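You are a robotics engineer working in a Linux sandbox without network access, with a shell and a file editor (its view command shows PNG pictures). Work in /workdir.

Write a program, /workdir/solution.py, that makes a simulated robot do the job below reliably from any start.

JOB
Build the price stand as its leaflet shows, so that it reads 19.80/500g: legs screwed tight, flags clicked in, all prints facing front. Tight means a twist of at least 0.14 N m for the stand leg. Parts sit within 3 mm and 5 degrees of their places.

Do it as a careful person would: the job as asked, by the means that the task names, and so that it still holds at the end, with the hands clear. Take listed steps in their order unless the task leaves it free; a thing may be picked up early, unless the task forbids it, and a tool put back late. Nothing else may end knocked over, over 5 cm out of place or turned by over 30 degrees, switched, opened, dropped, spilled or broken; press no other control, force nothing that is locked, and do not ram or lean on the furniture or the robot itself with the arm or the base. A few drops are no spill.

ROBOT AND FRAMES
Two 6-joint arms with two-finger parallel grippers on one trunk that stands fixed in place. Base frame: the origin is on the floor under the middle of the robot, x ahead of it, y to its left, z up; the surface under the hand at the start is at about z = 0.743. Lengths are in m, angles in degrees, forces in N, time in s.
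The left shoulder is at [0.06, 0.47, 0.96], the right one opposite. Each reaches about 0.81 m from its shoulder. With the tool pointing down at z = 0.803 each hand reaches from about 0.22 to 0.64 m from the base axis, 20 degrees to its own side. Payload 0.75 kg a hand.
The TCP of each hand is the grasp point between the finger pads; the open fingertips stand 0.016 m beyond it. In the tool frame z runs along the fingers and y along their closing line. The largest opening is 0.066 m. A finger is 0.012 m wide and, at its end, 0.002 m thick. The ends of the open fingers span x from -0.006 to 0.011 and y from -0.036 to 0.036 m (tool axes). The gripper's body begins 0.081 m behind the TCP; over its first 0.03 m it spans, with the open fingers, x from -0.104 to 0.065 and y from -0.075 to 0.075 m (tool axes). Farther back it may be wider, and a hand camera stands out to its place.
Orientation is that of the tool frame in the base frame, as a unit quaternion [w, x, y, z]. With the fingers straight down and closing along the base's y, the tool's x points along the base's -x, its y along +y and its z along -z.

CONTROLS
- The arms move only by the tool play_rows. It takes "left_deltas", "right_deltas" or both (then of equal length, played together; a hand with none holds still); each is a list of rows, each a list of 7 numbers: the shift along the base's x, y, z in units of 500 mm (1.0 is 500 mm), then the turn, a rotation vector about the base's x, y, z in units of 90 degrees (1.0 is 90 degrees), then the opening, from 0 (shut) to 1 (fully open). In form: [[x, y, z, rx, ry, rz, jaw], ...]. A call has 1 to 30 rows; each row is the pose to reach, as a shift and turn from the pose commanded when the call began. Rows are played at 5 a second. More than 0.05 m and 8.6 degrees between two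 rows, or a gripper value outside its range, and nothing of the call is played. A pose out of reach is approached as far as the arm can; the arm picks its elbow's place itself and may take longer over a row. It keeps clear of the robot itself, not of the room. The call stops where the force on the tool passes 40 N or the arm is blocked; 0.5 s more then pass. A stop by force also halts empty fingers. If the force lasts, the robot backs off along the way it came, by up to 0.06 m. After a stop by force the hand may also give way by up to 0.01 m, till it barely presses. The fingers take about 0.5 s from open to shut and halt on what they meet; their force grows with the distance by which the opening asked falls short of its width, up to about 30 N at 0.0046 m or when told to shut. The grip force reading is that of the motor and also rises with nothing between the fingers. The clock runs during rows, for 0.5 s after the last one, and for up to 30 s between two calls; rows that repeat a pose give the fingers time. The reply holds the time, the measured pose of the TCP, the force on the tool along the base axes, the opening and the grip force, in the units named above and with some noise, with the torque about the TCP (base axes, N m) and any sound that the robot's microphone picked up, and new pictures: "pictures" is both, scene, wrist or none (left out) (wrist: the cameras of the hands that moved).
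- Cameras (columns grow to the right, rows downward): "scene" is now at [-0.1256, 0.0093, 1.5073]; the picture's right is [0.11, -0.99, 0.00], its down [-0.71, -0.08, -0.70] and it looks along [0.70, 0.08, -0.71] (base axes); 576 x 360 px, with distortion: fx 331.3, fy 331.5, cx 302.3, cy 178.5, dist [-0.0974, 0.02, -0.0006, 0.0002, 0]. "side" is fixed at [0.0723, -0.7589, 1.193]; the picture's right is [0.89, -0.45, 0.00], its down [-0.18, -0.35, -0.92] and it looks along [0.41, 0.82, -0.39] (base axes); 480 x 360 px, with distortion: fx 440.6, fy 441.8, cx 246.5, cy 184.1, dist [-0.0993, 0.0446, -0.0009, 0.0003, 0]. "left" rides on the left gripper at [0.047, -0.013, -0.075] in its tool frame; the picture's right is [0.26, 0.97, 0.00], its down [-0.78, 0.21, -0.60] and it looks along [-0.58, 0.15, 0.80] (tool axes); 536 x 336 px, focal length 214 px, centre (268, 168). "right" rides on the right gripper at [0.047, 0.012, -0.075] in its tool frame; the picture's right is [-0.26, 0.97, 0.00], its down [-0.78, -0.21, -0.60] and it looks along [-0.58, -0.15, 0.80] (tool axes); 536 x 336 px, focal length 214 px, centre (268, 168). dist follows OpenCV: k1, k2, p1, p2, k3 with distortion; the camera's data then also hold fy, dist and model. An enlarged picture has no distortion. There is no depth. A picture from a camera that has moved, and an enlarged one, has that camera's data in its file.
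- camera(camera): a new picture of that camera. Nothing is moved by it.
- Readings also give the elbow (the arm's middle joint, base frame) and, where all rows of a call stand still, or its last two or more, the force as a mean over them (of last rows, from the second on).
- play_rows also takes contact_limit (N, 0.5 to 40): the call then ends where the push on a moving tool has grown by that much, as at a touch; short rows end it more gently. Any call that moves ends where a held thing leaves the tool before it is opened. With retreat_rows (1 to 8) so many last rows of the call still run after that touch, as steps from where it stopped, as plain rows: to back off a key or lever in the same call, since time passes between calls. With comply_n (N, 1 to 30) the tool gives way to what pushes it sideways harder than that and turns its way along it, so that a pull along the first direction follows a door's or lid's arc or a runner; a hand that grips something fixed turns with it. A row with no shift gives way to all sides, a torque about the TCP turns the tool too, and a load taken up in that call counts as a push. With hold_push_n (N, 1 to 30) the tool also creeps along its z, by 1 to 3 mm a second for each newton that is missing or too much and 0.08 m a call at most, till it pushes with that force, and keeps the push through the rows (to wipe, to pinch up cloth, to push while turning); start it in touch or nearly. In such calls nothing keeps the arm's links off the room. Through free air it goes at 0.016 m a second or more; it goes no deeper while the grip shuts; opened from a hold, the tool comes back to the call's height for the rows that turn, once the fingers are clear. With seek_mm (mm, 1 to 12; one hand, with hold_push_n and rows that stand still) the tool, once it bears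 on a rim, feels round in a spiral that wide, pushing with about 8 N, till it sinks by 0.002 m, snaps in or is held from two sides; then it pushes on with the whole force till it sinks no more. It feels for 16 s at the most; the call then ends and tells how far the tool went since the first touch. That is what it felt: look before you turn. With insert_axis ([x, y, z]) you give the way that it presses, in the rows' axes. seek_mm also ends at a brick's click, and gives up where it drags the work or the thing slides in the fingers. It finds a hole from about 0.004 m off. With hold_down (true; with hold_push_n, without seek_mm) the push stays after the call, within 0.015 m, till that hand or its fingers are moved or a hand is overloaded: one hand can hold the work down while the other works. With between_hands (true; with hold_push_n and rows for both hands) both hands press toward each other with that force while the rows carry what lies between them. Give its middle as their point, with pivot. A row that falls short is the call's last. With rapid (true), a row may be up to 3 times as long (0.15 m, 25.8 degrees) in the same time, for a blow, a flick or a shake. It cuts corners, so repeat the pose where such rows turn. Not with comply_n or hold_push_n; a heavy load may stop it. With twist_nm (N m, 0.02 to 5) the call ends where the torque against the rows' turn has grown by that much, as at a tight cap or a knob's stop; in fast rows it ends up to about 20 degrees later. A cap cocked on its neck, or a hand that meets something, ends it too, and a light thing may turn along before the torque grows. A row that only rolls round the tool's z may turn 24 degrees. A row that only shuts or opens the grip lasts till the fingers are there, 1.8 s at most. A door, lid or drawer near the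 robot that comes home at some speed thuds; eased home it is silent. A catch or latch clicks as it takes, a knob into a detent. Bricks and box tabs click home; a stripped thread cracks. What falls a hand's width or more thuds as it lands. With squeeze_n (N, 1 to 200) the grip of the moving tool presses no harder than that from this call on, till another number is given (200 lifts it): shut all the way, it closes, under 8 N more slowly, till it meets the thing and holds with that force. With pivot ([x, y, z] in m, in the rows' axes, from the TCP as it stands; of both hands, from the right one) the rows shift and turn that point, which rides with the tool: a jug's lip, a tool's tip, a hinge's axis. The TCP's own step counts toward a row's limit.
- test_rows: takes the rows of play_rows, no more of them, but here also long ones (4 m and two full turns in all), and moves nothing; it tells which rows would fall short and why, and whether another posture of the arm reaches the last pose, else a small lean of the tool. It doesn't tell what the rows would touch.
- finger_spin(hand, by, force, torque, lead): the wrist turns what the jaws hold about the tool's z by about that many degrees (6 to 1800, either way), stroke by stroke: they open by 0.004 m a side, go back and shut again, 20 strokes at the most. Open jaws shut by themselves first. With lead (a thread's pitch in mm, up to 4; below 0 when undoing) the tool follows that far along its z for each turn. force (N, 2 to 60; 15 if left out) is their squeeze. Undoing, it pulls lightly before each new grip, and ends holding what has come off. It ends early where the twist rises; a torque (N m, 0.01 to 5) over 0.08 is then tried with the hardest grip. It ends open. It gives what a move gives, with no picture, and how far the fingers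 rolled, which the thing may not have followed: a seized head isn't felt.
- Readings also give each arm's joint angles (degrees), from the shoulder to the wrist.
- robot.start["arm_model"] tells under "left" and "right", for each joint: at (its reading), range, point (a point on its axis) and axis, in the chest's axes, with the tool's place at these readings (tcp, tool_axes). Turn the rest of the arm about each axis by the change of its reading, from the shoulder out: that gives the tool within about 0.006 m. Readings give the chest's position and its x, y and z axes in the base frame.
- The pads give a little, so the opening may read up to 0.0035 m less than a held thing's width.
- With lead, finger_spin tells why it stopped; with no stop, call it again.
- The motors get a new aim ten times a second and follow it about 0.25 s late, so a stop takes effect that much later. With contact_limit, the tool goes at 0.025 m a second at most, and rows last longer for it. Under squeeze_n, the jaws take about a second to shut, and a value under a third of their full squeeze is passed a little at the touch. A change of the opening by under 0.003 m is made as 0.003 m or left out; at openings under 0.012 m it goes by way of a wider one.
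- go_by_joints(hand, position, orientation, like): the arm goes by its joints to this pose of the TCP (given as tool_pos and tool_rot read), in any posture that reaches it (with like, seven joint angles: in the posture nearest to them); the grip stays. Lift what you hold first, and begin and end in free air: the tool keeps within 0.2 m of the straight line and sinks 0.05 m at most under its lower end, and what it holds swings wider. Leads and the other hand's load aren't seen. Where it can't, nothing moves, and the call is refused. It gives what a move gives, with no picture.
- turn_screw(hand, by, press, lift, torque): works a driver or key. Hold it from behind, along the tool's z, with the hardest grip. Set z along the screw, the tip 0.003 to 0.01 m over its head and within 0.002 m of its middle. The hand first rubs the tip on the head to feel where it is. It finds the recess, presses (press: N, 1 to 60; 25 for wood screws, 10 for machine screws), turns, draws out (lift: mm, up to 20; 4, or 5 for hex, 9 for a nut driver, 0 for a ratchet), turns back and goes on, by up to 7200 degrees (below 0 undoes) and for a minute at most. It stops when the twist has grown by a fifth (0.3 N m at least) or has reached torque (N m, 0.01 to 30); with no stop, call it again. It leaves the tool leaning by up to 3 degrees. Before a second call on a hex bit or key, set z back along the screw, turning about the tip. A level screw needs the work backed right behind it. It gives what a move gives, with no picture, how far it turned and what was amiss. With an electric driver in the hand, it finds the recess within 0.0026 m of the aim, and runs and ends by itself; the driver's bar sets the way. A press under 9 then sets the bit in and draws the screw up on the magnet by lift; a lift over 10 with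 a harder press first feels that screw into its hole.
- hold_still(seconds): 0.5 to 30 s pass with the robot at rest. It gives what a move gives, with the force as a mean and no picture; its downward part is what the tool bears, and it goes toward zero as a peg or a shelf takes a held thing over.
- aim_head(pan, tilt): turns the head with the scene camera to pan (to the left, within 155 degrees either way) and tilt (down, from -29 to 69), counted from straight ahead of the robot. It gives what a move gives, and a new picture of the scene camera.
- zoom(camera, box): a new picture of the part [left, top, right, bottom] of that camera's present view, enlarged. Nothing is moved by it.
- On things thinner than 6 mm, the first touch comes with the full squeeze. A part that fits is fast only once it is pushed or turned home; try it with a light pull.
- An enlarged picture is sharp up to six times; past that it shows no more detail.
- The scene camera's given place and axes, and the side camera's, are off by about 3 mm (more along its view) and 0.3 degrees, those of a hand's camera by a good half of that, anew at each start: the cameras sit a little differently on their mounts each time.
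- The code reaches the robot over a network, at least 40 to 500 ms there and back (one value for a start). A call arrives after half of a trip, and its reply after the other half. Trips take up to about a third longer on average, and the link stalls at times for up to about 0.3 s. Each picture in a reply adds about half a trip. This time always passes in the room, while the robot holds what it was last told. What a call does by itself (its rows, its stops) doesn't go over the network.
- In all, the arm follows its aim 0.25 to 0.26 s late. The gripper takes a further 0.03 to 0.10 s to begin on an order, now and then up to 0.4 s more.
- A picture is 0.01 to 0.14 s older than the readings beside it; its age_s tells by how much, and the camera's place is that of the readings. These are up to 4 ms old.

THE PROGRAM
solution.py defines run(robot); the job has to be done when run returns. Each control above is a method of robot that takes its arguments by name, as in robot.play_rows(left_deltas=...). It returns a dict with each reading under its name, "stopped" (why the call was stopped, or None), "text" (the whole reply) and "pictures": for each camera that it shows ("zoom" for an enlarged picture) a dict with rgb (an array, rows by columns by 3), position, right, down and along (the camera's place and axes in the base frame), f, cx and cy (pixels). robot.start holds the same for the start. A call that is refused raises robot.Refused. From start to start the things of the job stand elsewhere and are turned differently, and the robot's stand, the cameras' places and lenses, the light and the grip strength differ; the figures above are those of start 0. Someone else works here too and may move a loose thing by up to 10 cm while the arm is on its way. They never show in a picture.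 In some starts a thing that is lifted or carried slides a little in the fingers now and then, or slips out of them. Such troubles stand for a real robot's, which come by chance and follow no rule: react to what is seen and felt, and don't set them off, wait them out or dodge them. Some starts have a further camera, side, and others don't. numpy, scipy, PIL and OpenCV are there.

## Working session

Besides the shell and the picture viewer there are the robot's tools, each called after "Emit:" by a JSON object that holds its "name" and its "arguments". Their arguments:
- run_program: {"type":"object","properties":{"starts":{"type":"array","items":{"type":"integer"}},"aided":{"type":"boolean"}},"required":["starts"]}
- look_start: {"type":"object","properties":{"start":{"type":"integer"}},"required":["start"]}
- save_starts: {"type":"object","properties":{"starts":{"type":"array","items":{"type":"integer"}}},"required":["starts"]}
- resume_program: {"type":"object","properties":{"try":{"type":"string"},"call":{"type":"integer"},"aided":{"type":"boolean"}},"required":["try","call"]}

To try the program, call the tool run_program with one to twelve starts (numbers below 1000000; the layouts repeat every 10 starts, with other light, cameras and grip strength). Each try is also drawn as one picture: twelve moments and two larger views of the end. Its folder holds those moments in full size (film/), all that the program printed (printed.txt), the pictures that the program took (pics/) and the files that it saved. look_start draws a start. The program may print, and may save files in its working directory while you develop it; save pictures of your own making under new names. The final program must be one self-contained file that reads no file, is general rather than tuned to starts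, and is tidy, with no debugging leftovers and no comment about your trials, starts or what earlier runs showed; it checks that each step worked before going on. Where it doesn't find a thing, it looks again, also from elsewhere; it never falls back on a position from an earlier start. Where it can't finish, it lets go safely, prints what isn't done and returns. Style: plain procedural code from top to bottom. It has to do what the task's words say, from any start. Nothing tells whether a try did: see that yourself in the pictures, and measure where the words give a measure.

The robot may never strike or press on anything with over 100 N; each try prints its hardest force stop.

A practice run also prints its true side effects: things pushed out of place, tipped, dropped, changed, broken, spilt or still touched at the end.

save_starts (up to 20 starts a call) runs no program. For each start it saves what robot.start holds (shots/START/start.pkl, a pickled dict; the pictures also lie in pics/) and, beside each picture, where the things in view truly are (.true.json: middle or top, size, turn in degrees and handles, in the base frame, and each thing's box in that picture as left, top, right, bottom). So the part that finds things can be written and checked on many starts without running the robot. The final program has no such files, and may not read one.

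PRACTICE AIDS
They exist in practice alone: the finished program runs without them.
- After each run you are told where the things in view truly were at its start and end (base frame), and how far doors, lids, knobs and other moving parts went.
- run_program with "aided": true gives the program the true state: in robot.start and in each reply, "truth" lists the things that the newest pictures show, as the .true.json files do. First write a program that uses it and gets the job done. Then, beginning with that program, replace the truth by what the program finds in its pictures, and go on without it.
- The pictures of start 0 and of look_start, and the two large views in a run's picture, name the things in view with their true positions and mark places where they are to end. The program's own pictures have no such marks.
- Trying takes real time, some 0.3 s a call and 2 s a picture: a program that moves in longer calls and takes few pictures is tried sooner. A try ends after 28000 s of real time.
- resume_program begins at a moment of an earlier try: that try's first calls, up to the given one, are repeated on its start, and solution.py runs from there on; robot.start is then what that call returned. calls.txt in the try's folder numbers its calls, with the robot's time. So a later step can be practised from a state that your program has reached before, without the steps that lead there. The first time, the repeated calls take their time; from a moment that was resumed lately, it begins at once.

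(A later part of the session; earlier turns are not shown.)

```bash
cd /workdir && cat src/p5.py
```

```text
# ---------------------------------------------------------------------------- finding things

COUNTS = {"card": 1, "star": 1, "round": 1, "rail": 1, "foot": 1,
          "tile44": 1, "tile30": 8, "tile16": 1, "leg": 2}
BONUS = {"lying": 0.0, "leaning": -0.1}
WORK_AREA = np.array([(x, y, 0.0) for x in (-235, 270) for y in (-370, 370)])


def outline_of(shape):
    """Some of the edge samples of a shape, with its turned parts taken as prisms."""
    edges = [shape["edges"]]
    for x, y, profile in shape["lathes"]:
        for (r0, z0), (r1, z1) in zip(profile, profile[1:]):
            for a in np.arange(12 if z1 - z0 > 3 else 0) * 30:
                out, n1, n2 = rot(np.outer((a + np.array([0, -15, 15])) * DEG, EZ)) @ EX
                edges.append(line((x, y, z0) + r0 * out, (x, y, z1) + r1 * out, n1, n2))
    edges = np.vstack(edges)
    return edges[::len(edges) // (280 if shape["lathes"] else 80)]


OUTLINES = {kind: outline_of(shape) for kind, shape in SHAPES.items()}


def tint(view, colour):
    """How far each pixel has a colour, from 0 to 1."""
    r, g, b = np.moveaxis(view["tones"] ** 2, 2, 0)
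    most = np.maximum(r, g)
    u, v = (g - b) / most, (r - g) / most
    tests = {"yellow": (u - 0.8 * v - 0.25, v + 0.14, 0.33 - v),
             "orange": (u - 0.18, v - 0.33, 0.75 - v), "red": (v - 0.65, 0.18 - u),
             "green": (u - 0.3, -v - 0.48), "steel": (0 * u - 0.02, 0.1 - np.hypot(u, v) / 2),
             "dark": (0.62 - most / np.median(most), 0.25 - np.abs(u), 0.25 - np.abs(v))}
    return np.clip(0.5 + np.min(tests[colour], 0) / 0.1, 0, 1)


def open_pixels(view, names):
    """The pixels that show neither the robot nor the named parts."""
    mask = np.ones(view["rgb"].shape[:2], np.float32)
    for name in names:
        for box in shape_of(name)["boxes"] + np.tile([-1, 1], 3):
            points = [(x, y, z) for x in box[:2] for y in box[2:4] for z in box[4:]]
            pixels, depth = project(view, apply(where(name), points))
            if depth.min() > 10:
                cv2.fillConvexPoly(mask, cv2.convexHull(np.int32(pixels.round())), 0)
    middles, radii = view["balls"]
    for pixel, depth, radius in zip(*project(view, middles), radii):
        if depth > radius + 15:
            cv2.circle(mask, np.int32(pixel).tolist(), int(view["f"] * 1.2 * radius / depth), 0, -1)
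    return mask


def outline_scores(view, kind, T, layers, blur):
    """How well the outlines of a part at these poses lie on edges and enclose its colour."""
    edges, scores = OUTLINES[kind], []
    points, n1, n2 = edges[:, :3], edges[:, 6:9], edges[:, 9:]
    sharp = (n1 * n2).sum(1) < 0.8
    for T in np.array_split(T, len(T) // 2000 + 1):
        eye = apply(inv(T), view["T"][:3, 3])
        one, two = (eye @ n.T > (points * n).sum(1) for n in (n1, n2))
        i, j = np.nonzero((one != two) | (one & sharp))
        on, along, inside = (project(view, apply(T, points + d)[i, j])[0]
                             for d in (0, edges[:, 3:6], -2 * (n1 + n2)))
        within, beyond = (sample(layers, p, cv2.BORDER_CONSTANT) for p in (inside, 2 * on - inside))
        value = edge_agreement(view, on, unit(along - on), blur) + within[:, 0]
        value -= 0.5 * beyond[:, 0] * (one != two)[i, j]
        scores.append(np.bincount(i, within[:, 1] * value, len(T))
                      / np.bincount(i, 0.75 * within[:, 1] + 0.25, len(T)))
    return np.concatenate(scores)


def terrain(points, names):
    """The height of the table, or of the named parts, under each point."""
    heights = np.full(len(points), TABLE_TOP)
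    for T, half in (box for name in names for box in placed_boxes(where(name), shape_of(name)["boxes"])):
        over = (np.abs(apply(T, points)[:, :2]) < half[:2]).all(1)
        heights[over] = np.maximum(heights[over], inv(T)[2, 3] + half[2])
    return heights


def lying_poses(kind):
    """The ways a loose part can rest over the origin, and whether each is a leaning one."""
    tilts = {"leg": (0, 96.6), "foot": (0,), "rail": (0, 90), "card": (90, 70, 45),
             "star": (92,), "round": (92,)}.get(kind, (0, 90, 25, 45, 65))
    ways = [(turn(EY, tilt * DEG), "leaning" if 0 < tilt < 90 else "lying",
             360 if tilt % 90 else 180) for tilt in tilts]
    ways += [(turn(EX, 90 * DEG), "lying", 180)] * kind.startswith("tile")
    shape, poses = SHAPES[kind], []
    for T, rest, span in ways:
        T = T @ pose(-shape["centre"])
        T = up(-apply(T, shape["edges"][:, :3])[:, 2].min()) @ T
        step = 15 if shape["radius"] < 60 else 6
        poses += [(turn(EZ, a * DEG) @ T, rest) for a in range(0, span, step)]
    return poses


def seats(kind):
    """The holders that a kind of part can sit in, as the parts they belong to and poses there."""
    if kind.startswith("tile"):
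        places = [("board", (x, y, 29)) for x, y in RACK_SLOTS]
        places += [("rail", (POCKET_X, y, RAIL_TOP - POCKET_DEPTH + 28))
                   for y, width in POCKETS.values() if width >= int(kind[4:])]
    elif kind in ("star", "round"):
        places = [(parent, (x, s * y, z)) for s in (-1, 1)
                  for parent, x, y, z in (("board", -125, 60, 16), ("rail", 0, HOLE_Y, RAIL_TOP + 1))]
    else:
        places = {"card": [("board", (140, 0, 1)), ("rail", (SLOT_X, 0, RAIL_TOP - SLOT_DEPTH))],
                  "leg": [("foot", (0, y, FOOT_TOP + 4)) for y in (-STUD_Y, STUD_Y)],
                  "rail": [("foot", (0, 0, FOOT_TOP + LEG_SHOULDER))], "foot": []}[kind]
    yaws = np.arange(0, 180, 12) if kind in ("star", "round") else (0,)
    return [(parent, pose(p) @ turn(EZ, a * DEG)) for parent, p in places for a in yaws if known(parent)]


def heart_of(kind):
    """The point in the midst of a part's colour."""
    return np.array((0, 0, 112.0)) if kind in ("star", "round") else SHAPES[kind]["centre"]


def candidates(view, kind, aim, reach):
    """The best different poses for a part that shows within a reach of a point in the view."""
    shape, layers, scale = SHAPES[kind], layers_for(view, kind), pixels_per_mm(view, aim)
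    step = max(3, shape["radius"] / 12)
    grid = np.meshgrid(*(np.arange(a, b, step) for a, b in WORK_AREA[::3, :2].T), 0)
    grid = np.reshape(grid, (3, -1)).T
    grid[:, 2] = terrain(grid, ["board"] + ["foot"] * known("foot"))
    ray = unit(aim - view["T"][:3, 3])
    grid = grid[np.linalg.norm(np.cross(grid - aim, ray), axis=1) < reach + shape["radius"]]
    busy = 5 * scale * np.linalg.norm(edge_field(view, 0), axis=2) * layers[..., 1]
    seeds = cv2.GaussianBlur(busy if kind == "leg" else layers[..., 0], (0, 0), 3 * scale)
    poses = [where(parent) @ T for parent, T in seats(kind)]
    rests = [parent for parent, _ in seats(kind)]
    for T, rest in lying_poses(kind):
        shows = sample(seeds, project(view, grid + apply(T, heart_of(kind)))[0], cv2.BORDER_CONSTANT) > 0.4
        poses += list(pose(grid[shows]) @ T)
        rests += [rest] * shows.sum()
    poses, rests = np.reshape(poses, (-1, 4, 4)), np.array(rests)
    near = np.linalg.norm(np.cross(apply(poses, heart_of(kind)) - aim, ray), axis=1) < reach
    if not near.any():
        return []
    poses, rests = poses[near], rests[near]
    scores = outline_scores(view, kind, poses, layers, round(max(1, step * scale / 2.5), 1))
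    scores += np.array([BONUS.get(rest, 0.25) for rest in rests]) * (0.3 if kind == "leg" else 1)
    scores += 0.012 * np.minimum(terrain(apply(poses, shape["centre"]), ["board"]), 0)
    order, best = np.argsort(-scores)[:8000], []
    poses, rests, scores = poses[order], rests[order], scores[order]
    hearts, axes = apply(poses, heart_of(kind)), np.abs(poses[:, :3, :3])
    left = np.ones(len(order), bool)
    while left.any() and len(best) < 80:
        k = left.argmax()
        best.append(dict(kind=kind, T=poses[k], score=scores[k], rest=str(rests[k]), heart=hearts[k]))
        left &= ((np.linalg.norm(hearts - hearts[k], axis=1) > 4 * step) | (rests != rests[k])
                 | ((np.abs(axes - axes[k]).max((1, 2)) > 0.4) & (reach < 200)))
    return best


def layers_for(view, kind):
    """For each pixel, whether it has a kind's colour and whether it is still to be explained."""
    grounds = [name for name in ("board", "rail", "foot") if known(name)]
    covers = [name for name in parts if known(name) and name not in grounds]
    free = open_pixels(view, covers + ["rail"] * (kind == "foot" and known("rail")))
    if kind == "leg":
        for name in grounds:
            edges = seen_edges(view, shape_of(name), where(name), [], 3000, False)
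            for pixel in project(view, edges[:, :3])[0]:
                cv2.circle(free, np.int32(pixel.round()).tolist(), 2, 0, -1)
    return np.dstack([tint(view, SHAPES[kind]["colour"]) * free, free]).astype(np.float32)


def settle(view, guess):
    """Refines a candidate in a close view. Returns it with its fit and a mark of its worth."""
    kind, T, shape = guess["kind"], guess["T"], SHAPES[guess["kind"]]
    centre, layers = apply(T, shape["centre"]), layers_for(view, kind)
    size, loose = max(3, shape["radius"] / 15), guess["rest"] in BONUS
    spread = LOOSE * {"lying": (size, size, 0.6, 0.8, 0.8, 8 if size < 4 else 3),
                      "leaning": (4, 4, 2, 10, 10, 10)}.get(guess["rest"], (0.7, 0.7, 0.7, 1, 1, 3))
    prior = np.diag(spread ** 2) + doubt("board" if loose else guess["rest"], view["camera"], centre)
    boxes = screens()

    def score(d, cov):
        blur = float(np.clip(2 ** round(np.log2(pixels_per_mm(view, centre) * np.sqrt(cov[0, 0]) / 3)), 1, 8))
        return (outline_scores(view, kind, twist(d, centre) @ T, layers, blur)
                - 0.004 * (d @ np.linalg.inv(prior) * d).sum(1))

    if loose:
        d = search(score, np.zeros(6), prior, 4, 150)
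        T, centre = twist(d, centre) @ T, centre + d[:3]
        prior = np.diag(np.minimum(spread, LOOSE * (1, 1, 1, 3, 3, 2)) ** 2)
    fit = fit_edges([view], shape, T, centre, prior, boxes)
    if fit is None or (loose and overlap(kind, fit["T"], boxes) > 4):
        return None
    outline = outline_scores(view, kind, fit["T"][None], layers, 1.0)[0]
    hull = cv2.convexHull(np.float32(project(view, apply(fit["T"], shape["corners"]))[0]))
    mark = fit["support"] + outline / (1.2 if kind == "leg" else 2) + BONUS.get(guess["rest"], 0.2)
    return dict(guess, fit=fit, spread=spread, area=cv2.contourArea(hull), mark=mark)


def overlap(kind, T, boxes):
    """How deep a part at pose T would reach into the boxes."""
    points = apply(T, OUTLINES[kind][:, :3])
    return max((half - np.abs(apply(B, points))).min(1).max() for B, half in boxes)


def missing(kind):
    return COUNTS[kind] - sum(part["kind"] == kind and not part["lost"] for part in parts.values())


def find_in(view, kinds, aim):
    """Looks for the missing parts of these kinds in a view, and at each likely spot closely."""
    def best_first(view, aim, reach):
        guesses = [g for kind in kinds if missing(kind) for g in candidates(view, kind, aim, reach)]
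        return sorted(guesses, key=lambda g: -g["score"])

    camera, tried, failures = view["camera"], [], 0
    for spot in best_first(view, aim, 1000):
        kind, shape = spot["kind"], SHAPES[spot["kind"]]
        pixel = project(view, spot["heart"][None])[0]
        reach = 0.6 * shape["radius"]
        if any(np.linalg.norm(pixel - old) < reach * pixels_per_mm(view, spot["heart"]) for old in tried):
            continue
        if failures > 7 or spot["score"] < (0.25 if kind == "leg" else 0.5) or not any(map(missing, kinds)):
            break
        if tried and sample(layers_for(view, kind), pixel)[0, 1] < 0.5 and kind != "leg":
            continue
        tried.append(pixel)
        close = snap(camera, box_round(camera, round_about(apply(spot["T"], shape["centre"]), shape["radius"] + 15)))
        rivals = best_first(close, spot["heart"], reach)
        rivals = [g for k, g in enumerate(rivals) if k < 3 or (g["score"] > rivals[0]["score"] - 0.35 and (
            g["kind"], g["rest"]) not in [(r["kind"], r["rest"]) for r in rivals[:k]])]
        rivals += [dict(g, T=twist(np.r_[0, 0, 0, np.pi * EZ], g["heart"]) @ g["T"])
                   for g in rivals if g["kind"] == "rail"]
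        rivals = [r for r in (settle(close, g) for g in rivals) if r]
        best = max(rivals, key=lambda r: r["mark"] + 0.3 * np.log(r["area"]), default=None)
        if best and best["fit"]["support"] > 0.65 and best["mark"] > 1.25:
            adopt(close, best)
        else:
            failures += 1


def adopt(view, find):
    """Enters a find among the parts, under the first name of its kind that is free."""
    kind, fit = find["kind"], find["fit"]
    names = [kind] if COUNTS[kind] == 1 else [f"{kind} {k}" for k in range(COUNTS[kind])]
    name = next(name for name in names if name not in parts or parts[name]["lost"])
    T = fit["T"]
    if kind in ("foot", "card", "star", "round"):
        about = twist(np.r_[0, 0, 0, np.pi * T[:3, 2]], T[:3, 3])
        if front_mark(view, name, about @ T) > front_mark(view, name, T):
            T = about @ T
    put_part(name, kind, T, find["spread"], "board" if find["rest"] in BONUS else find["rest"])
    parts[name].update({"prints": np.zeros((len(TILES), 4)), "failed grasps": [], "failed places": []})
    absorb(name, view["camera"], middle(name), inv(view["T"]) @ T, fit["info"], fit["pull"])
    if kind == "foot":
        flat = pose(T[:3, 3] * (1, 1, 0)) @ turn(EZ, np.arctan2(T[1, 0], T[0, 0]))
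        pin_down(name, flat, SEATED * (99, 99, 0.5, 0.3, 0.3, 99))
    elif find["rest"] == "foot" and kind == "rail":
        pin_down(name, up(FOOT_TOP + LEG_SHOULDER) @ turn(EZ, np.pi * (nodes[name]["T"][0, 0] < 0)), SEATED)
    read_tile(view, name, T)


def front_mark(view, name, T):
    """How well a view bears out that a part's front is where pose T has it."""
    if name == "foot":
        return T[:3, 0] @ (where(name)[:3, 0] if name in parts else EX)
    facing = -np.sign(apply(inv(T), view["T"][:3, 3])[0])
    if name == "card":
        return facing
    points = [(-2.5 * facing, y, z) for y in range(-12, 13) for z in range(104, 121)]
    colours = sample(view["rgb"], project(view, apply(T, points))[0])
    return facing * ((colours.min(1) > 0.7 * colours.max(1)).mean() - 0.08)


# ---------------------------------------------------------------------------- reading the tiles
# Each tile gathers evidence for every print and for each of the four ways round that it can be.

TILES = {"yuan": "Y", "one": "1", "nine": "9", "point": ".", "eight": "8", "zero": "0",
         "weight": "/500g", "three": "3", "five": "5", "seven": "7"}
FLIPS = [np.eye(4)] + [turn(axis, np.pi) for axis in (EX, EY, EZ)]
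FACES = ((pose((-5, 0, 0), np.c_[-EY, EZ, -EX]), 56), (pose((0, 0, 28), np.c_[-EY, EX, EZ]), 10))
YUAN = np.array([[(-9, 21), (0, 7.5)], [(9, 21), (0, 7.5)], [(0, 7.5), (0, -10)],
                 [(-6.5, 5), (6.5, 5)], [(-6.5, -2.3), (6.5, -2.3)]])
DIGITS = {"1": "gh", "9": "dcabfe", "8": "abfeacd", "0": "abfea", "3": "abdcdfe", "5": "bacdfe", "7": "abf"}
NODES = dict(zip("abcdefgh", [(u, v) for v in (23.5, 7.1, -9.3) for u in (-9.2, 9.2)] + [(0, 23.5), (0, -9.3)]))


def tile_kind(tile):
    return f"tile{POCKETS.get(tile, (0, 30))[1]}"


ROWS = {kind: [k for k, tile in enumerate(TILES) if tile_kind(tile) == kind] for kind in map(tile_kind, TILES)}


def draw_print(tile, height):
    """The ink on a tile's front or on its top end, at two cells a mm."""
    text, front = TILES[tile], height > 10
    ink = np.zeros((10 * height, 10 * int(tile_kind(tile)[4:])), np.uint8)

    def draw(strokes, width):
        pixels = np.array(strokes) * (10, -10) + np.array(ink.shape[::-1]) / 2
        cv2.polylines(ink, np.int32(pixels), False, 255, int(10 * width))

    if text == "Y":
        draw(YUAN if front else 0.21 * (YUAN - (0, 5.5)), 3.2 if front else 1.0)
    elif text == ".":
        draw([[(0, -5 * front)] * 2], 8.5 if front else 3.8)
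    elif front and text in DIGITS:
        draw([[NODES[node] for node in DIGITS[text]]], 4.7)
    elif text == "1":
        draw([[(-1.6, 2), (0.2, 3.1), (0.2, -3.1), (-1.8, -3.1), (2, -3.1)]], 1.2)
    else:
        page = cv2.putText(np.zeros((200, 600), np.uint8), text if front else text.strip("/"),
                           (20, 120), cv2.FONT_HERSHEY_SIMPLEX, 3, 255, 13)
        x, y, w, h = cv2.boundingRect(page)
        size = (310, 110) if front else (200, 70) if len(text) > 1 else (49, 74)
        top, left = (ink.shape[0] - size[1]) // 2, (ink.shape[1] - size[0]) // 2
        ink[top:top + size[1], left:left + size[0]] = cv2.resize(page[y:y + h, x:x + w], size)
    return cv2.resize(ink.astype(np.float32) / 255, None, fx=0.2, fy=0.2, interpolation=cv2.INTER_AREA)


PRINTS = {(tile, height): draw_print(tile, height) for tile in TILES for _, height in FACES}


def face_costs(view, name, face, height):
    """How badly a face that the view shows fits a blank and each print; None if it does not show."""
    kind, eye = parts[name]["kind"], view["T"][:3, 3]
    width, facing = int(kind[4:]), unit(apply(inv(face), eye))[2]
    if facing < 0.2:
        return None
    v, u = np.mgrid[height / 2 - 0.25:-height / 2:-0.5, 0.25 - width / 2:width / 2:0.5]
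    points = apply(face, np.c_[u.ravel(), v.ravel(), 0 * u.ravel()])
    pixels = project(view, points)[0].reshape(u.shape + (2,))
    shows = ~hidden(points, eye, screens(name), view["balls"], 1).reshape(u.shape) & in_frame(view, pixels)
    shows = np.float32(shows & (np.abs(u) < width / 2 - 1) & (np.abs(v) < height / 2 - 0.7))
    green = sample(view["tones"], pixels)[..., 1] ** 2
    kernel = np.ones((1, 17) if height == 10 else (17, 17), np.uint8)
    ink = shows * (1 - green / cv2.morphologyEx(green, cv2.MORPH_CLOSE, kernel))
    blur = [np.hypot(0.5, 1.2 / np.linalg.norm(step - pixels[0, 0])) for step in (pixels[0, 1], pixels[1, 0])]
    blank = (ink ** 2).sum() + 0.06 ** 2 * ink.size
    costs = np.full(len(TILES), blank)
    for k, tile in enumerate(TILES):
        if tile_kind(tile) == kind:
            glyph = cv2.GaussianBlur(PRINTS[tile, height], (0, 0), blur[0], sigmaY=blur[1])
            cross, energy = (cv2.matchTemplate(np.pad(a, 3), b, cv2.TM_CCORR)
                             for a, b in ((ink, glyph), (shows, glyph ** 2)))
            gain = np.clip(cross / (energy + 1e-6), min(facing, 0.45), 0.9)
            costs[k] += (gain ** 2 * energy - 2 * gain * cross).min()
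    return blank, costs


def read_tile(view, name, T):
    """Adds what a view shows of a tile's faces to its evidence."""
    if not name.startswith("tile") or (np.diff(np.sort(parts[name]["prints"][ROWS[parts[name]["kind"]]], None))[-1] > 40):
        return
    for face, height in FACES:
        seen = [face_costs(view, name, T @ flip @ face, height) for flip in FLIPS]
        if any(seen):
            blank = next(blank for blank, _ in filter(None, seen))
            costs = np.transpose([own[1] if own else np.full(len(TILES), blank) for own in seen])
            parts[name]["prints"] -= np.minimum(8 * (costs / costs.min() - 1), 10)


def tile_named(tile):
    """The part that is likeliest to be a tile, turned the way round that its prints show."""
    names = [name for name in parts if parts[name]["kind"] == tile_kind(tile) and known(name)]
    rows = ROWS[tile_kind(tile)]
    table = np.reshape([parts[name]["prints"][rows].max(1) for name in names], (-1, len(rows)))
    for i, j in zip(*linear_sum_assignment(table, maximize=True)):
        if list(TILES)[rows[j]] == tile:
            part, at, cov = parts[names[i]], nodes[names[i]]["at"], state["cov"]
            flip = (part["prints"][rows[j]] + (0.5, 0, 0, 0)).argmax()
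            part["prints"] = part["prints"][:, np.arange(4) ^ flip]
            nodes[names[i]]["T"] = nodes[names[i]]["T"] @ FLIPS[flip]
            cov[at] = adjoint(FLIPS[flip]) @ cov[at]
            cov[:, at] = cov[:, at] @ adjoint(FLIPS[flip]).T
            return names[i]
    return None
```

```bash
cd /workdir && cat src/p6.py
```

```text
# ---------------------------------------------------------------------------- looking round

SEARCH_ORDER = (["card"], ["star"], ["round"], ["rail"], ["foot"], ["tile44", "tile30", "tile16"], ["leg"])
VANTAGES = (((0, 170, 0), ((-0.1, 0.1, 1), (-0.4, 0.3, 1))),
            ((0, -170, 0), ((-0.1, -0.1, 1), (-0.4, -0.3, 1))),
            ((190, 0, 0), ((0.1, 0.3, 1), (0, 0.6, 1), (0, 0, 1), (-0.2, 0.9, 1))),
            ((190, 0, 0), ((0.1, -0.3, 1), (0, -0.6, 1), (-0.2, -0.9, 1))),
            ((0, 0, 0), ((0.3, 0.5, 1), (0.3, -0.5, 1), (0, 0.7, 1), (0, -0.7, 1))),
            ((-120, 0, 0), ((0.3, 0, 1), (0, 0, 1))),
            ((100, 290, 0), ((0, 0, 1), (-0.3, 0, 1))), ((100, -290, 0), ((0, 0, 1), (-0.3, 0, 1))))


def round_about(point, radius):
    return point + radius * np.vstack([np.eye(3), -np.eye(3)])


def look(camera, points, most=6.0, last=None):
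    return track_all(snap(camera, box_round(camera, points, most)), last)


def inspect(name, hand):
    """Looks at a part with the head and a hand. False if they show that it is not there."""
    points = round_about(middle(name), shape_of(name)["radius"] + 12)
    looks = [look(camera, points, 4, name) for camera in ("scene", hand + " camera")]
    return max((supports[name] for supports in looks if name in supports), default=1) > 0.55


def aim_head(point):
    """Turns the head to a point that is given in the robot's base frame."""
    way = point - 1000 * np.array(state["lens"]["scene"]["position"])
    reply = note(state["robot"].aim_head(pan=float(np.arctan2(way[1], way[0]) / DEG),
                                         tilt=float(np.arctan2(-way[2], np.hypot(*way[:2])) / DEG)))
    note_fixed_camera("scene", reply["pictures"]["scene"])


def find_board(near):
    """Looks for the board round a point of the base frame and ties the robot's base to it."""
    before = where("base")
    add_node("base", "board", np.eye(4))
    aim_head(near)
    view = snap("scene", (0, 0) + state["lens"]["scene"]["rgb"].shape[1::-1])
    edges = SHAPES["board"]["edges"]
    edges = edges[(edges[:, 8] > 0.9) & (edges[:, 2] < 13)][::30]

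    def score(d, cov):
        T = pose(d[:, :3], rot(d[:, 3:]))
        on, along = (project(view, apply(T, edges[:, :3] + k * edges[:, 3:6]))[0] for k in (0, 1))
        return edge_agreement(view, on, unit(along - on), 2.0 if cov is None else 1.0).mean(1)

    grid = np.meshgrid(np.arange(-135, 180, 9), np.arange(-270, 270, 9), 0, 0, 0, np.arange(-15, 16, 2.5))
    grid = np.reshape(grid, (6, -1)).T * LOOSE + np.r_[near, 0, 0, 0]
    scores = np.concatenate([score(d, None) for d in np.array_split(grid, 20)])
    cov = np.diag((LOOSE * (6, 6, 6, 0, 0, 1.2)) ** 2)
    tries = np.array([search(score, grid[k], cov, 4, 100) for k in np.argsort(-scores)[:12]])
    d = tries[score(tries, cov).argmax()]
    add_node("base", "board", inv(pose(d[:3], rot(d[3:]))))
    loosen("base", LOOSE * (8, 8, 4, 0.05, 0.05, 1), np.eye(4))
    view["balls"] = robot_balls()
    fit = track(view, "board")
    if not fit or fit["support"] < 0.6:
        nodes["base"]["T"] = before
        return False
    for x in (-90, 90):
        for y in (-140, 140):
            track(snap("scene", box_round("scene", round_about(np.array([x, y, 0]), 130))), "board")
    return True


def look_from(point, directions, distance=290):
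    """Takes a free hand's camera to where it sees a point clear of its fingers."""
    options, boxes = [], obstacles()
    for hand in (hand for hand in HANDS if not arms[hand]["held"]):
        for k, direction in enumerate(unit(np.array(directions, float))):
            across = unit(np.cross(direction, (0.3, 1, 0.1)))
            eye = pose(point + distance * direction, np.c_[across, np.cross(across, direction), -direction])
            eyes = eye @ turn(EZ, np.arange(0, 360, 15) * DEG) @ turn(EX, -14 * DEG)
            tools = eyes @ inv(nodes[hand + " camera"]["T"])
            q = joints_at(hand, tools)
            fine = joint_room(q) > 3 * DEG
            if fine.any():
                room = clearance(hand, q[fine], tool_balls(hand, 10), boxes, False)
                cost = k + np.abs(q[fine] - arms[hand]["q"]).sum(1) / 8 - SIDE[hand] * point[1] / 200
                options += [(c, hand, T) for c, T, r in zip(cost, tools[fine], room) if r > 25]
    for _, hand, T in sorted(options, key=lambda option: option[0])[:4]:
        make_room(hand)
        arms[hand]["jaw"] = 0.0
        if travel(hand, T):
            return hand + " camera"
    return None


def all_in_place():
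    """Looks over the board and its loose parts with the head, and marks those that have gone."""
    view = snap("scene", box_round("scene", WORK_AREA))
    fit = track(view, "board")
    if fit and fit["count"] > 100 and fit["support"] < 0.5:
        state["search"] = True
        return False
    for name in [name for name in parts if known(name) and parent_of(name) == "board"]:
        still = np.diag((0.3 * RESTING) ** 2)
        fit = fit_edges([view], shape_of(name), where(name), middle(name), still, screens(name))
        if fit and fit["support"] < 0.7:
            if look("scene", corners(name), 5, name).get(name, 1) < 0.5:
                lose(name)
    return not state["search"]


def lose(name):
    """Notes that a part is not where it was thought to be, and has to be looked for."""
    if held(name):
        arms[parent_of(name)]["held"] = None
        drop_part(name)
    else:
        parts[name]["lost"] = True
    state["search"] = True


def survey(least=0):
    """Looks for all missing parts: with the head, and then with the hands from other places."""
    for hand in HANDS:
        park(hand)
    fit = track(snap("scene", box_round("scene", WORK_AREA)), "board")
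    if not fit or fit["support"] < 0.6:
        find_board(inv(where("base"))[:3, 3])
    all_in_place()
    views = [("scene", WORK_AREA.mean(0), WORK_AREA)] * any(map(missing, COUNTS))
    for k in range(len(VANTAGES) + 1):
        for camera, point, region in views:
            view = snap(camera, box_round(camera, region))
            track_all(view)
            for kinds in SEARCH_ORDER:
                find_in(view, kinds, point)
        if k == len(VANTAGES) or (k >= least and not any(map(missing, COUNTS))):
            break
        point = np.array(VANTAGES[k][0], float)
        camera = look_from(point, VANTAGES[k][1])
        views = [(camera, point, round_about(point, 170))] * bool(camera)
    state["search"] = False


# ---------------------------------------------------------------------------- taking and putting

def holds(name):
    """Tells whether a part is still between the fingers, and gives it up for lost if not."""
    opening = arms[parent_of(name)]["opening"]
    if opening < max(parts[name]["width"] - 6, 1.5):
        lose(name)
    return name in parts


def shut_on(name, hand, width, grasp, square):
    """Shuts the fingers. A part that they meet swings from the grasp's angle to the square one."""
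    arm, shift = arms[hand], (inv(where(hand)) @ where(name) @ grasp)[:3, 3] * (1, 0, 1)
    set_jaw(hand, 0)
    if not max(width - 4.5, 1.5) < arm["opening"] < width + 6:
        set_jaw(hand, width + 2 * FINGER_GAP + 4)
        lose(name)
        return False
    put_part(name, parts[name]["kind"], where(hand) @ pose(shift) @ inv(square),
             LOOSE * (1.5, 0.6, 1.5, 2, 4, 2), hand, where(hand) @ pose(FINGERTIP))
    parts[name].update({"width": width, "taken at": where(hand)})
    arm.update(held=name, aim=None)
    return True


def grip(name, step, still_right=lambda: True):
    """Brings a hand's fingers round a part, looking on the way, and shuts them on it."""
    hand, arm, start = step["hand"], arms[step["hand"]], where(name)
    grasp, square = inv(start) @ step["tool"], inv(start) @ step["square"]
    parts[name]["failed grasps"].append((hand, step["tool"]))
    make_room(hand)
    arm["jaw"] = min(step["width"] + 2 * FINGER_GAP, FULL_OPENING)
    if not travel(hand, step["tool"] @ up(-BACK_OFF)) or not all_in_place():
        return False
    for k in range(4):
        if not inspect(name, hand):
            lose(name)
        if not known(name) or not still_right() or angle(inv(start) @ where(name)) > 1:
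            break
        tool, balls = where(name) @ grasp, tool_balls(hand, arm["jaw"])
        way = joints_at(hand, tool @ up(-np.array([0.0, 8, 16, 30])))
        if joint_room(way).min() < -3 * DEG or clearance(hand, way, balls, obstacles([name]), False).min() < -1.5:
            break
        if k == 3 or (k == 2 and miss_of(hand, tool) < 1.4):
            if shut_on(name, hand, step["width"], grasp, square):
                return True
            break
        if not slide(hand, tool @ up(-16.0 * (k == 0))):
            break
    slide(hand, step["tool"] @ up(-BACK_OFF), 8)
    return False


def take(name, step, still_right):
    """Grips a part and lifts it; a part that does not come is let go again."""
    hand, parent = step["hand"], parent_of(name)
    if not grip(name, step, still_right):
        return False
    start = where(hand)
    slide(hand, up(LIFT) @ start)
    if not holds(name):
        return False
    if where(hand)[2, 3] < start[2, 3] + LIFT / 2:
        slide(hand, start, free=False)
        let_go(name, parent)
        return False
    parts[name]["failed grasps"] = []
    inspect(name, hand)
    return True


def best_alike(name, goal):
    """Of the poses that are as good as the goal, the one that suits the holding hand best."""
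    hand, options = parent_of(name), alike(parts[name]["kind"], goal)
    widths, leeway = np.outer((parts[name]["width"], HELD_LEEWAY), np.ones(len(options)))
    costs = stance_costs(hand, options @ inv(nodes[name]["T"]), widths, leeway, obstacles([name]))
    return options[costs.argmin()]


def put(name, parent, place, depth):
    """Lowers the held part into its place, which lies so deep under a rim, and lets it go."""
    hand, shape = parent_of(name), shape_of(name)
    parts[name]["failed places"].append(where(parent) @ place)
    place = inv(where(parent)) @ best_alike(name, where(parent) @ place)
    end = shape["corners"][::2]

    def tool(height):
        return where(parent) @ up(height) @ place @ inv(nodes[name]["T"])

    def offset():
        return (apply(inv(where(parent)) @ where(name), end) - apply(place, end)).mean(0)

    def watch():
        if not holds(name):
            return False
        loosen(name, LOOSE * (0.2, 0, 0.2, 0, 0.4, 0), where(hand) @ pose(FINGERTIP))
        spot = apply(where(parent) @ up(depth) @ place, end)
        points = np.vstack([round_about(spot.mean(0), 35), spot, corners(name)])
        for camera in ("scene", hand + " camera"):
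            look(camera, points, 5, name)
        return True

    make_room(hand)
    arrived = travel(hand, tool(depth + 20))
    if not holds(name) or not arrived or not all_in_place() or not watch():
        return False
    for attempt in range(6):
        for k in range(3):
            if not slide(hand, tool(depth + 3), 5, hop=5 * (k + attempt > 0)) or not watch():
                return False
            if np.hypot(*offset()[:2]) < (0.9 if depth else 3):
                break
        slide(hand, tool(max(depth - 7, -2)), 2.5, free=False)
        if depth == 0 or not holds(name) or offset()[2] < depth - 3.5:
            break
        turns = np.arange(18) * np.pi / 4
        radii = np.r_[np.linspace(0.5, 2 + attempt / 3, 16), 1, 0]
        ring = pose(np.c_[radii * np.cos(turns), radii * np.sin(turns), 0 * radii]) @ tool(depth - 5)
        postures = trimmed(hand, ring)
        if joint_room(postures).min() > -4 * DEG:
            follow(hand, postures, free=False)
        if parent != "board":
            loosen("foot", RESTING * 0.5)
        if not holds(name) or offset()[2] < depth - 3:
            break
    else:
        slide(hand, tool(depth + 20))
        return False
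    if name in parts and depth > 4:
        slide(hand, tool(-3), 3, free=False)
    if name not in parts or not watch():
        slide(hand, where(hand) @ up(-BACK_OFF), 8)
        return False
    if offset()[2] > max(depth - 4, 4):
        slide(hand, tool(depth + 20))
        return False
    parts[name]["failed places"] = []
    let_go(name, parent)
    return True


def let_go(name, parent):
    """Stops pushing, opens the fingers and backs off; then looks whether the part has stayed."""
    hand, arm = parent_of(name), arms[parent_of(name)]
    send({hand: [command_for(hand, stance(hand))]})
    hang(name, parent)
    loosen(name, LOOSE * (0.6, 0.6, 1.5, 1.2, 1.2, 1.5))
    loosen(name, ROCKING * 0.7, heel(name))
    arm["held"] = None
    set_jaw(hand, parts[name]["width"] + 2 * FINGER_GAP + 12 * (name == "card"))
    slide(hand, where(hand) @ up(-BACK_OFF), 8)
    if not inspect(name, hand):
        lose(name)


def put_back(name):
    """For want of a better place, lets a part go where it was taken, or else right below."""
    hand, tool = parent_of(name), parts[name]["taken at"]
    make_room(hand)
    if not travel(hand, up(LIFT) @ tool):
        ends, others = corners(name), [other for other in parts if other != name and not held(other)]
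        points = np.vstack([ends, (ends[:, None] + ends).reshape(-1, 3) / 2])
        tool = up((terrain(points, others) - points[:, 2]).max()) @ where(hand)
    if holds(name):
        slide(hand, tool, 4, free=False)
        let_go(name, "board")


# ---------------------------------------------------------------------------- screwing
# The twist that is read includes the wrist's own friction, so it has to lie well over the
# 0.14 N m asked for. A leg is run down by its shaft; its wide flange lets the fingers twist harder.

TIGHT_TWIST, SCREW_PUSH, SCREW_GAP = 0.24, 4.0, 12.0
SHAFT, FLANGE = dict(height=38, width=18, step=7.5), dict(height=11, width=28, step=2.5)


def stroke_options(name, axis, hold):
    """The longest clockwise stroke about a leg: its hand and tool poses about the leg's axis."""
    boxes, best = obstacles([name]), (0, None, None)
    yaws = turn(EZ, -np.arange(0, 720, hold["step"]) * DEG)
    for hand in HANDS:
        balls = tool_balls(hand, hold["width"] + SCREW_GAP)
        for tilt in (0, -7, 7, -14, 14, -22, 22, -30, 30):
            tools = yaws @ up(hold["height"]) @ turn(EY, (180 + tilt) * DEG) @ pose(-FINGERTIP + 5 * EZ)
            q = joints_at(hand, axis @ tools)
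            fine = joint_room(q) > 2 * DEG
            if fine.any():
                fine[fine] = clearance(hand, q[fine], balls, boxes, False) > 2.5
            first = 0
            for k in range(1, len(q)):
                if not (fine[k] and fine[k - 1] and np.abs(q[k] - q[k - 1]).max() < 15 * DEG):
                    first = k
                worth = min(k - first, 32) / (1 + abs(tilt) / 12)
                if worth > best[0] and k - first > 8:
                    best = (worth, hand, tools[first:k + 1])
    return best[1:]


def stroke(hand, tools, **options):
    """Turns a hand through these poses while it pushes down. Tells whether it was stopped."""
    postures = trimmed(hand, tools)
    if joint_room(postures).min() < -4 * DEG:
        return True
    commands = commands_along(hand, postures, -SCREW_PUSH * EZ)
    arms[hand]["aim"] = None
    return bool(send({hand: commands + commands[-1:]}, **options))


def tighten(hand, axis):
    """Turns on by small steps. Returns the greatest twist that the hand has kept up, in N m."""
    most = 0
    for _ in range(5):
        stroke(hand, (axis @ turn(EZ, -3.5 * DEG) @ inv(axis) @ where(hand))[None])
        replies = [note(state["robot"].hold_still(seconds=0.5)) for _ in range(2)]
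        moment = np.mean([reply[hand + "_moment"] for reply in replies], 0)
        most = max(most, -moment @ links(hand, arms[hand]["q"])[6][:3, 2])
        print("twist", most)
        if most > TIGHT_TWIST + 0.02:
            break
    return most


def wind(name, stud, hold):
    """Turns a leg, stroke by stroke, till it sits on the foot. Returns the twist that it bore."""
    def axis():
        return pose(apply(where("foot"), (0, stud, FOOT_TOP + 1)))

    hand, tools = stroke_options(name, axis(), hold)
    if hand is None:
        return 0
    arm, opening, turned, most, seated = arms[hand], hold["width"] + SCREW_GAP, 0, 0, False
    make_room(hand)
    arm["jaw"] = opening
    if not travel(hand, axis() @ tools[0] @ up(-BACK_OFF)) or not all_in_place():
        return 0
    if inspect(name, hand):
        slide(hand, axis() @ tools[0] @ up(-16))
    while not seated and turned < 2200:
        if not inspect(name, hand):
            lose(name)
        if not known(name) or not slide(hand, axis() @ tools[0]):
            break
        set_jaw(hand, 0)
        if not -5 < arm["opening"] - hold["width"] < 3:
            set_jaw(hand, opening)
            lose(name)
            break
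        stopped = stroke(hand, axis() @ tools[1:], twist_nm=0.09)
        most = tighten(hand, axis()) if stopped else 0
        k = angle(inv(axis() @ tools) @ where(hand)).argmin()
        turned += max(k * hold["step"], 150)
        set_jaw(hand, opening)
        loosen(name, LOOSE * (0.1, 0.1, 1.2, 0.3, 0.3, 0))
        loosen("foot", RESTING * 1.5)
        if stopped:
            inspect(name, hand)
        height = nodes[name]["T"][2, 3] - FOOT_TOP
        print(name, "stroke", k, len(tools), arm["opening"], height, most)
        seated = most > 0.11 and height < 2.2
        postures = trimmed(hand, axis() @ tools[k::-1])
        if not seated and (joint_room(postures).min() < -4 * DEG or not follow(hand, postures)):
            break
    slide(hand, where(hand) @ up(-BACK_OFF - 15), 8)
    return most * seated


def screw(name, stud):
    return any(known(name) and wind(name, stud, hold) > TIGHT_TWIST for hold in (SHAFT, FLANGE, FLANGE))


# ---------------------------------------------------------------------------- clicking the flags in

def click_flags():
    """Pushes both flags down at once, since a push on one end alone would tip the rail."""
    flags = dict(zip(HANDS, ("star", "round") if where("rail")[1, 1] > 0 else ("round", "star")))
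    knocks, pushed = state["knocks"], False
    for h, (hand, name) in enumerate(flags.items()):
        upright = pose((0, PLACES[name][1][1, 3], nodes[name]["T"][2, 3]))
        costs, tools, _ = grasp_costs(GRASPS[name], where("rail") @ upright, obstacles([name]))
        tool = tools[h, costs[h].argmin()]
        grasp = inv(where("rail") @ upright) @ tool
        step = dict(hand=hand, tool=where(name) @ grasp, square=where(name) @ grasp, width=5.0)
        if not np.isfinite(costs[h].min()) or not grip(name, step):
            break
        slide(hand, where("rail") @ upright @ inv(nodes[name]["T"]), 3, free=False)
    else:
        postures, pushed = {hand: arms[hand]["q"] for hand in HANDS}, True
        for force in range(6, 63, 4):
            if (state["snaps"] < 2 or force < 20) and state["knocks"] < knocks + 2:
                send({hand: [command_for(hand, q, 0, -force * EZ)] * 2 for hand, q in postures.items()})
                print("push", force, state["snaps"], [(inv(where("rail")) @ where(n))[2, 3] for n in flags.values()])
        send({hand: [command_for(hand, arms[hand]["q"])] * 2 for hand in HANDS})
    for hand in HANDS:
        if arms[hand]["held"]:
            let_go(arms[hand]["held"], "rail")
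    down = all(known(name) and nodes[name]["T"][2, 3] < RAIL_TOP + 1 for name in flags.values())
    return pushed and (state["snaps"] >= 2 or down)


# ---------------------------------------------------------------------------- standing the card upright

MOST_LEAN = 1.6


def card_lean():
    """How far the card's middle is off the middle of its slot."""
    return abs(apply(inv(where("rail")), middle("card"))[0] - SLOT_X)


def straighten_card():
    """The card can lean in its slot. Fingers that nearly shut round its top stand it upright."""
    place = PLACES["card"][1]
    costs, tools, _ = grasp_costs(GRASPS["card"], where("rail") @ place, obstacles(["card"]))
    h, k = np.unravel_index(costs.argmin(), costs.shape)
    hand, grasp = HANDS[h], inv(where("rail")) @ tools[h, k]
    make_room(hand)
    arms[hand]["jaw"] = 32.0
    if not np.isfinite(costs[h, k]) or not travel(hand, tools[h, k] @ up(-BACK_OFF)):
        return
    if all(inspect("card", hand) and slide(hand, where("rail") @ grasp @ up(-back)) for back in (22, 0)):
        for opening in (16, 11, 6.5, 16, 32):
            set_jaw(hand, opening)
        loosen("card", ROCKING, heel("card"))
    slide(hand, where("rail") @ grasp @ up(-BACK_OFF), 8)
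```

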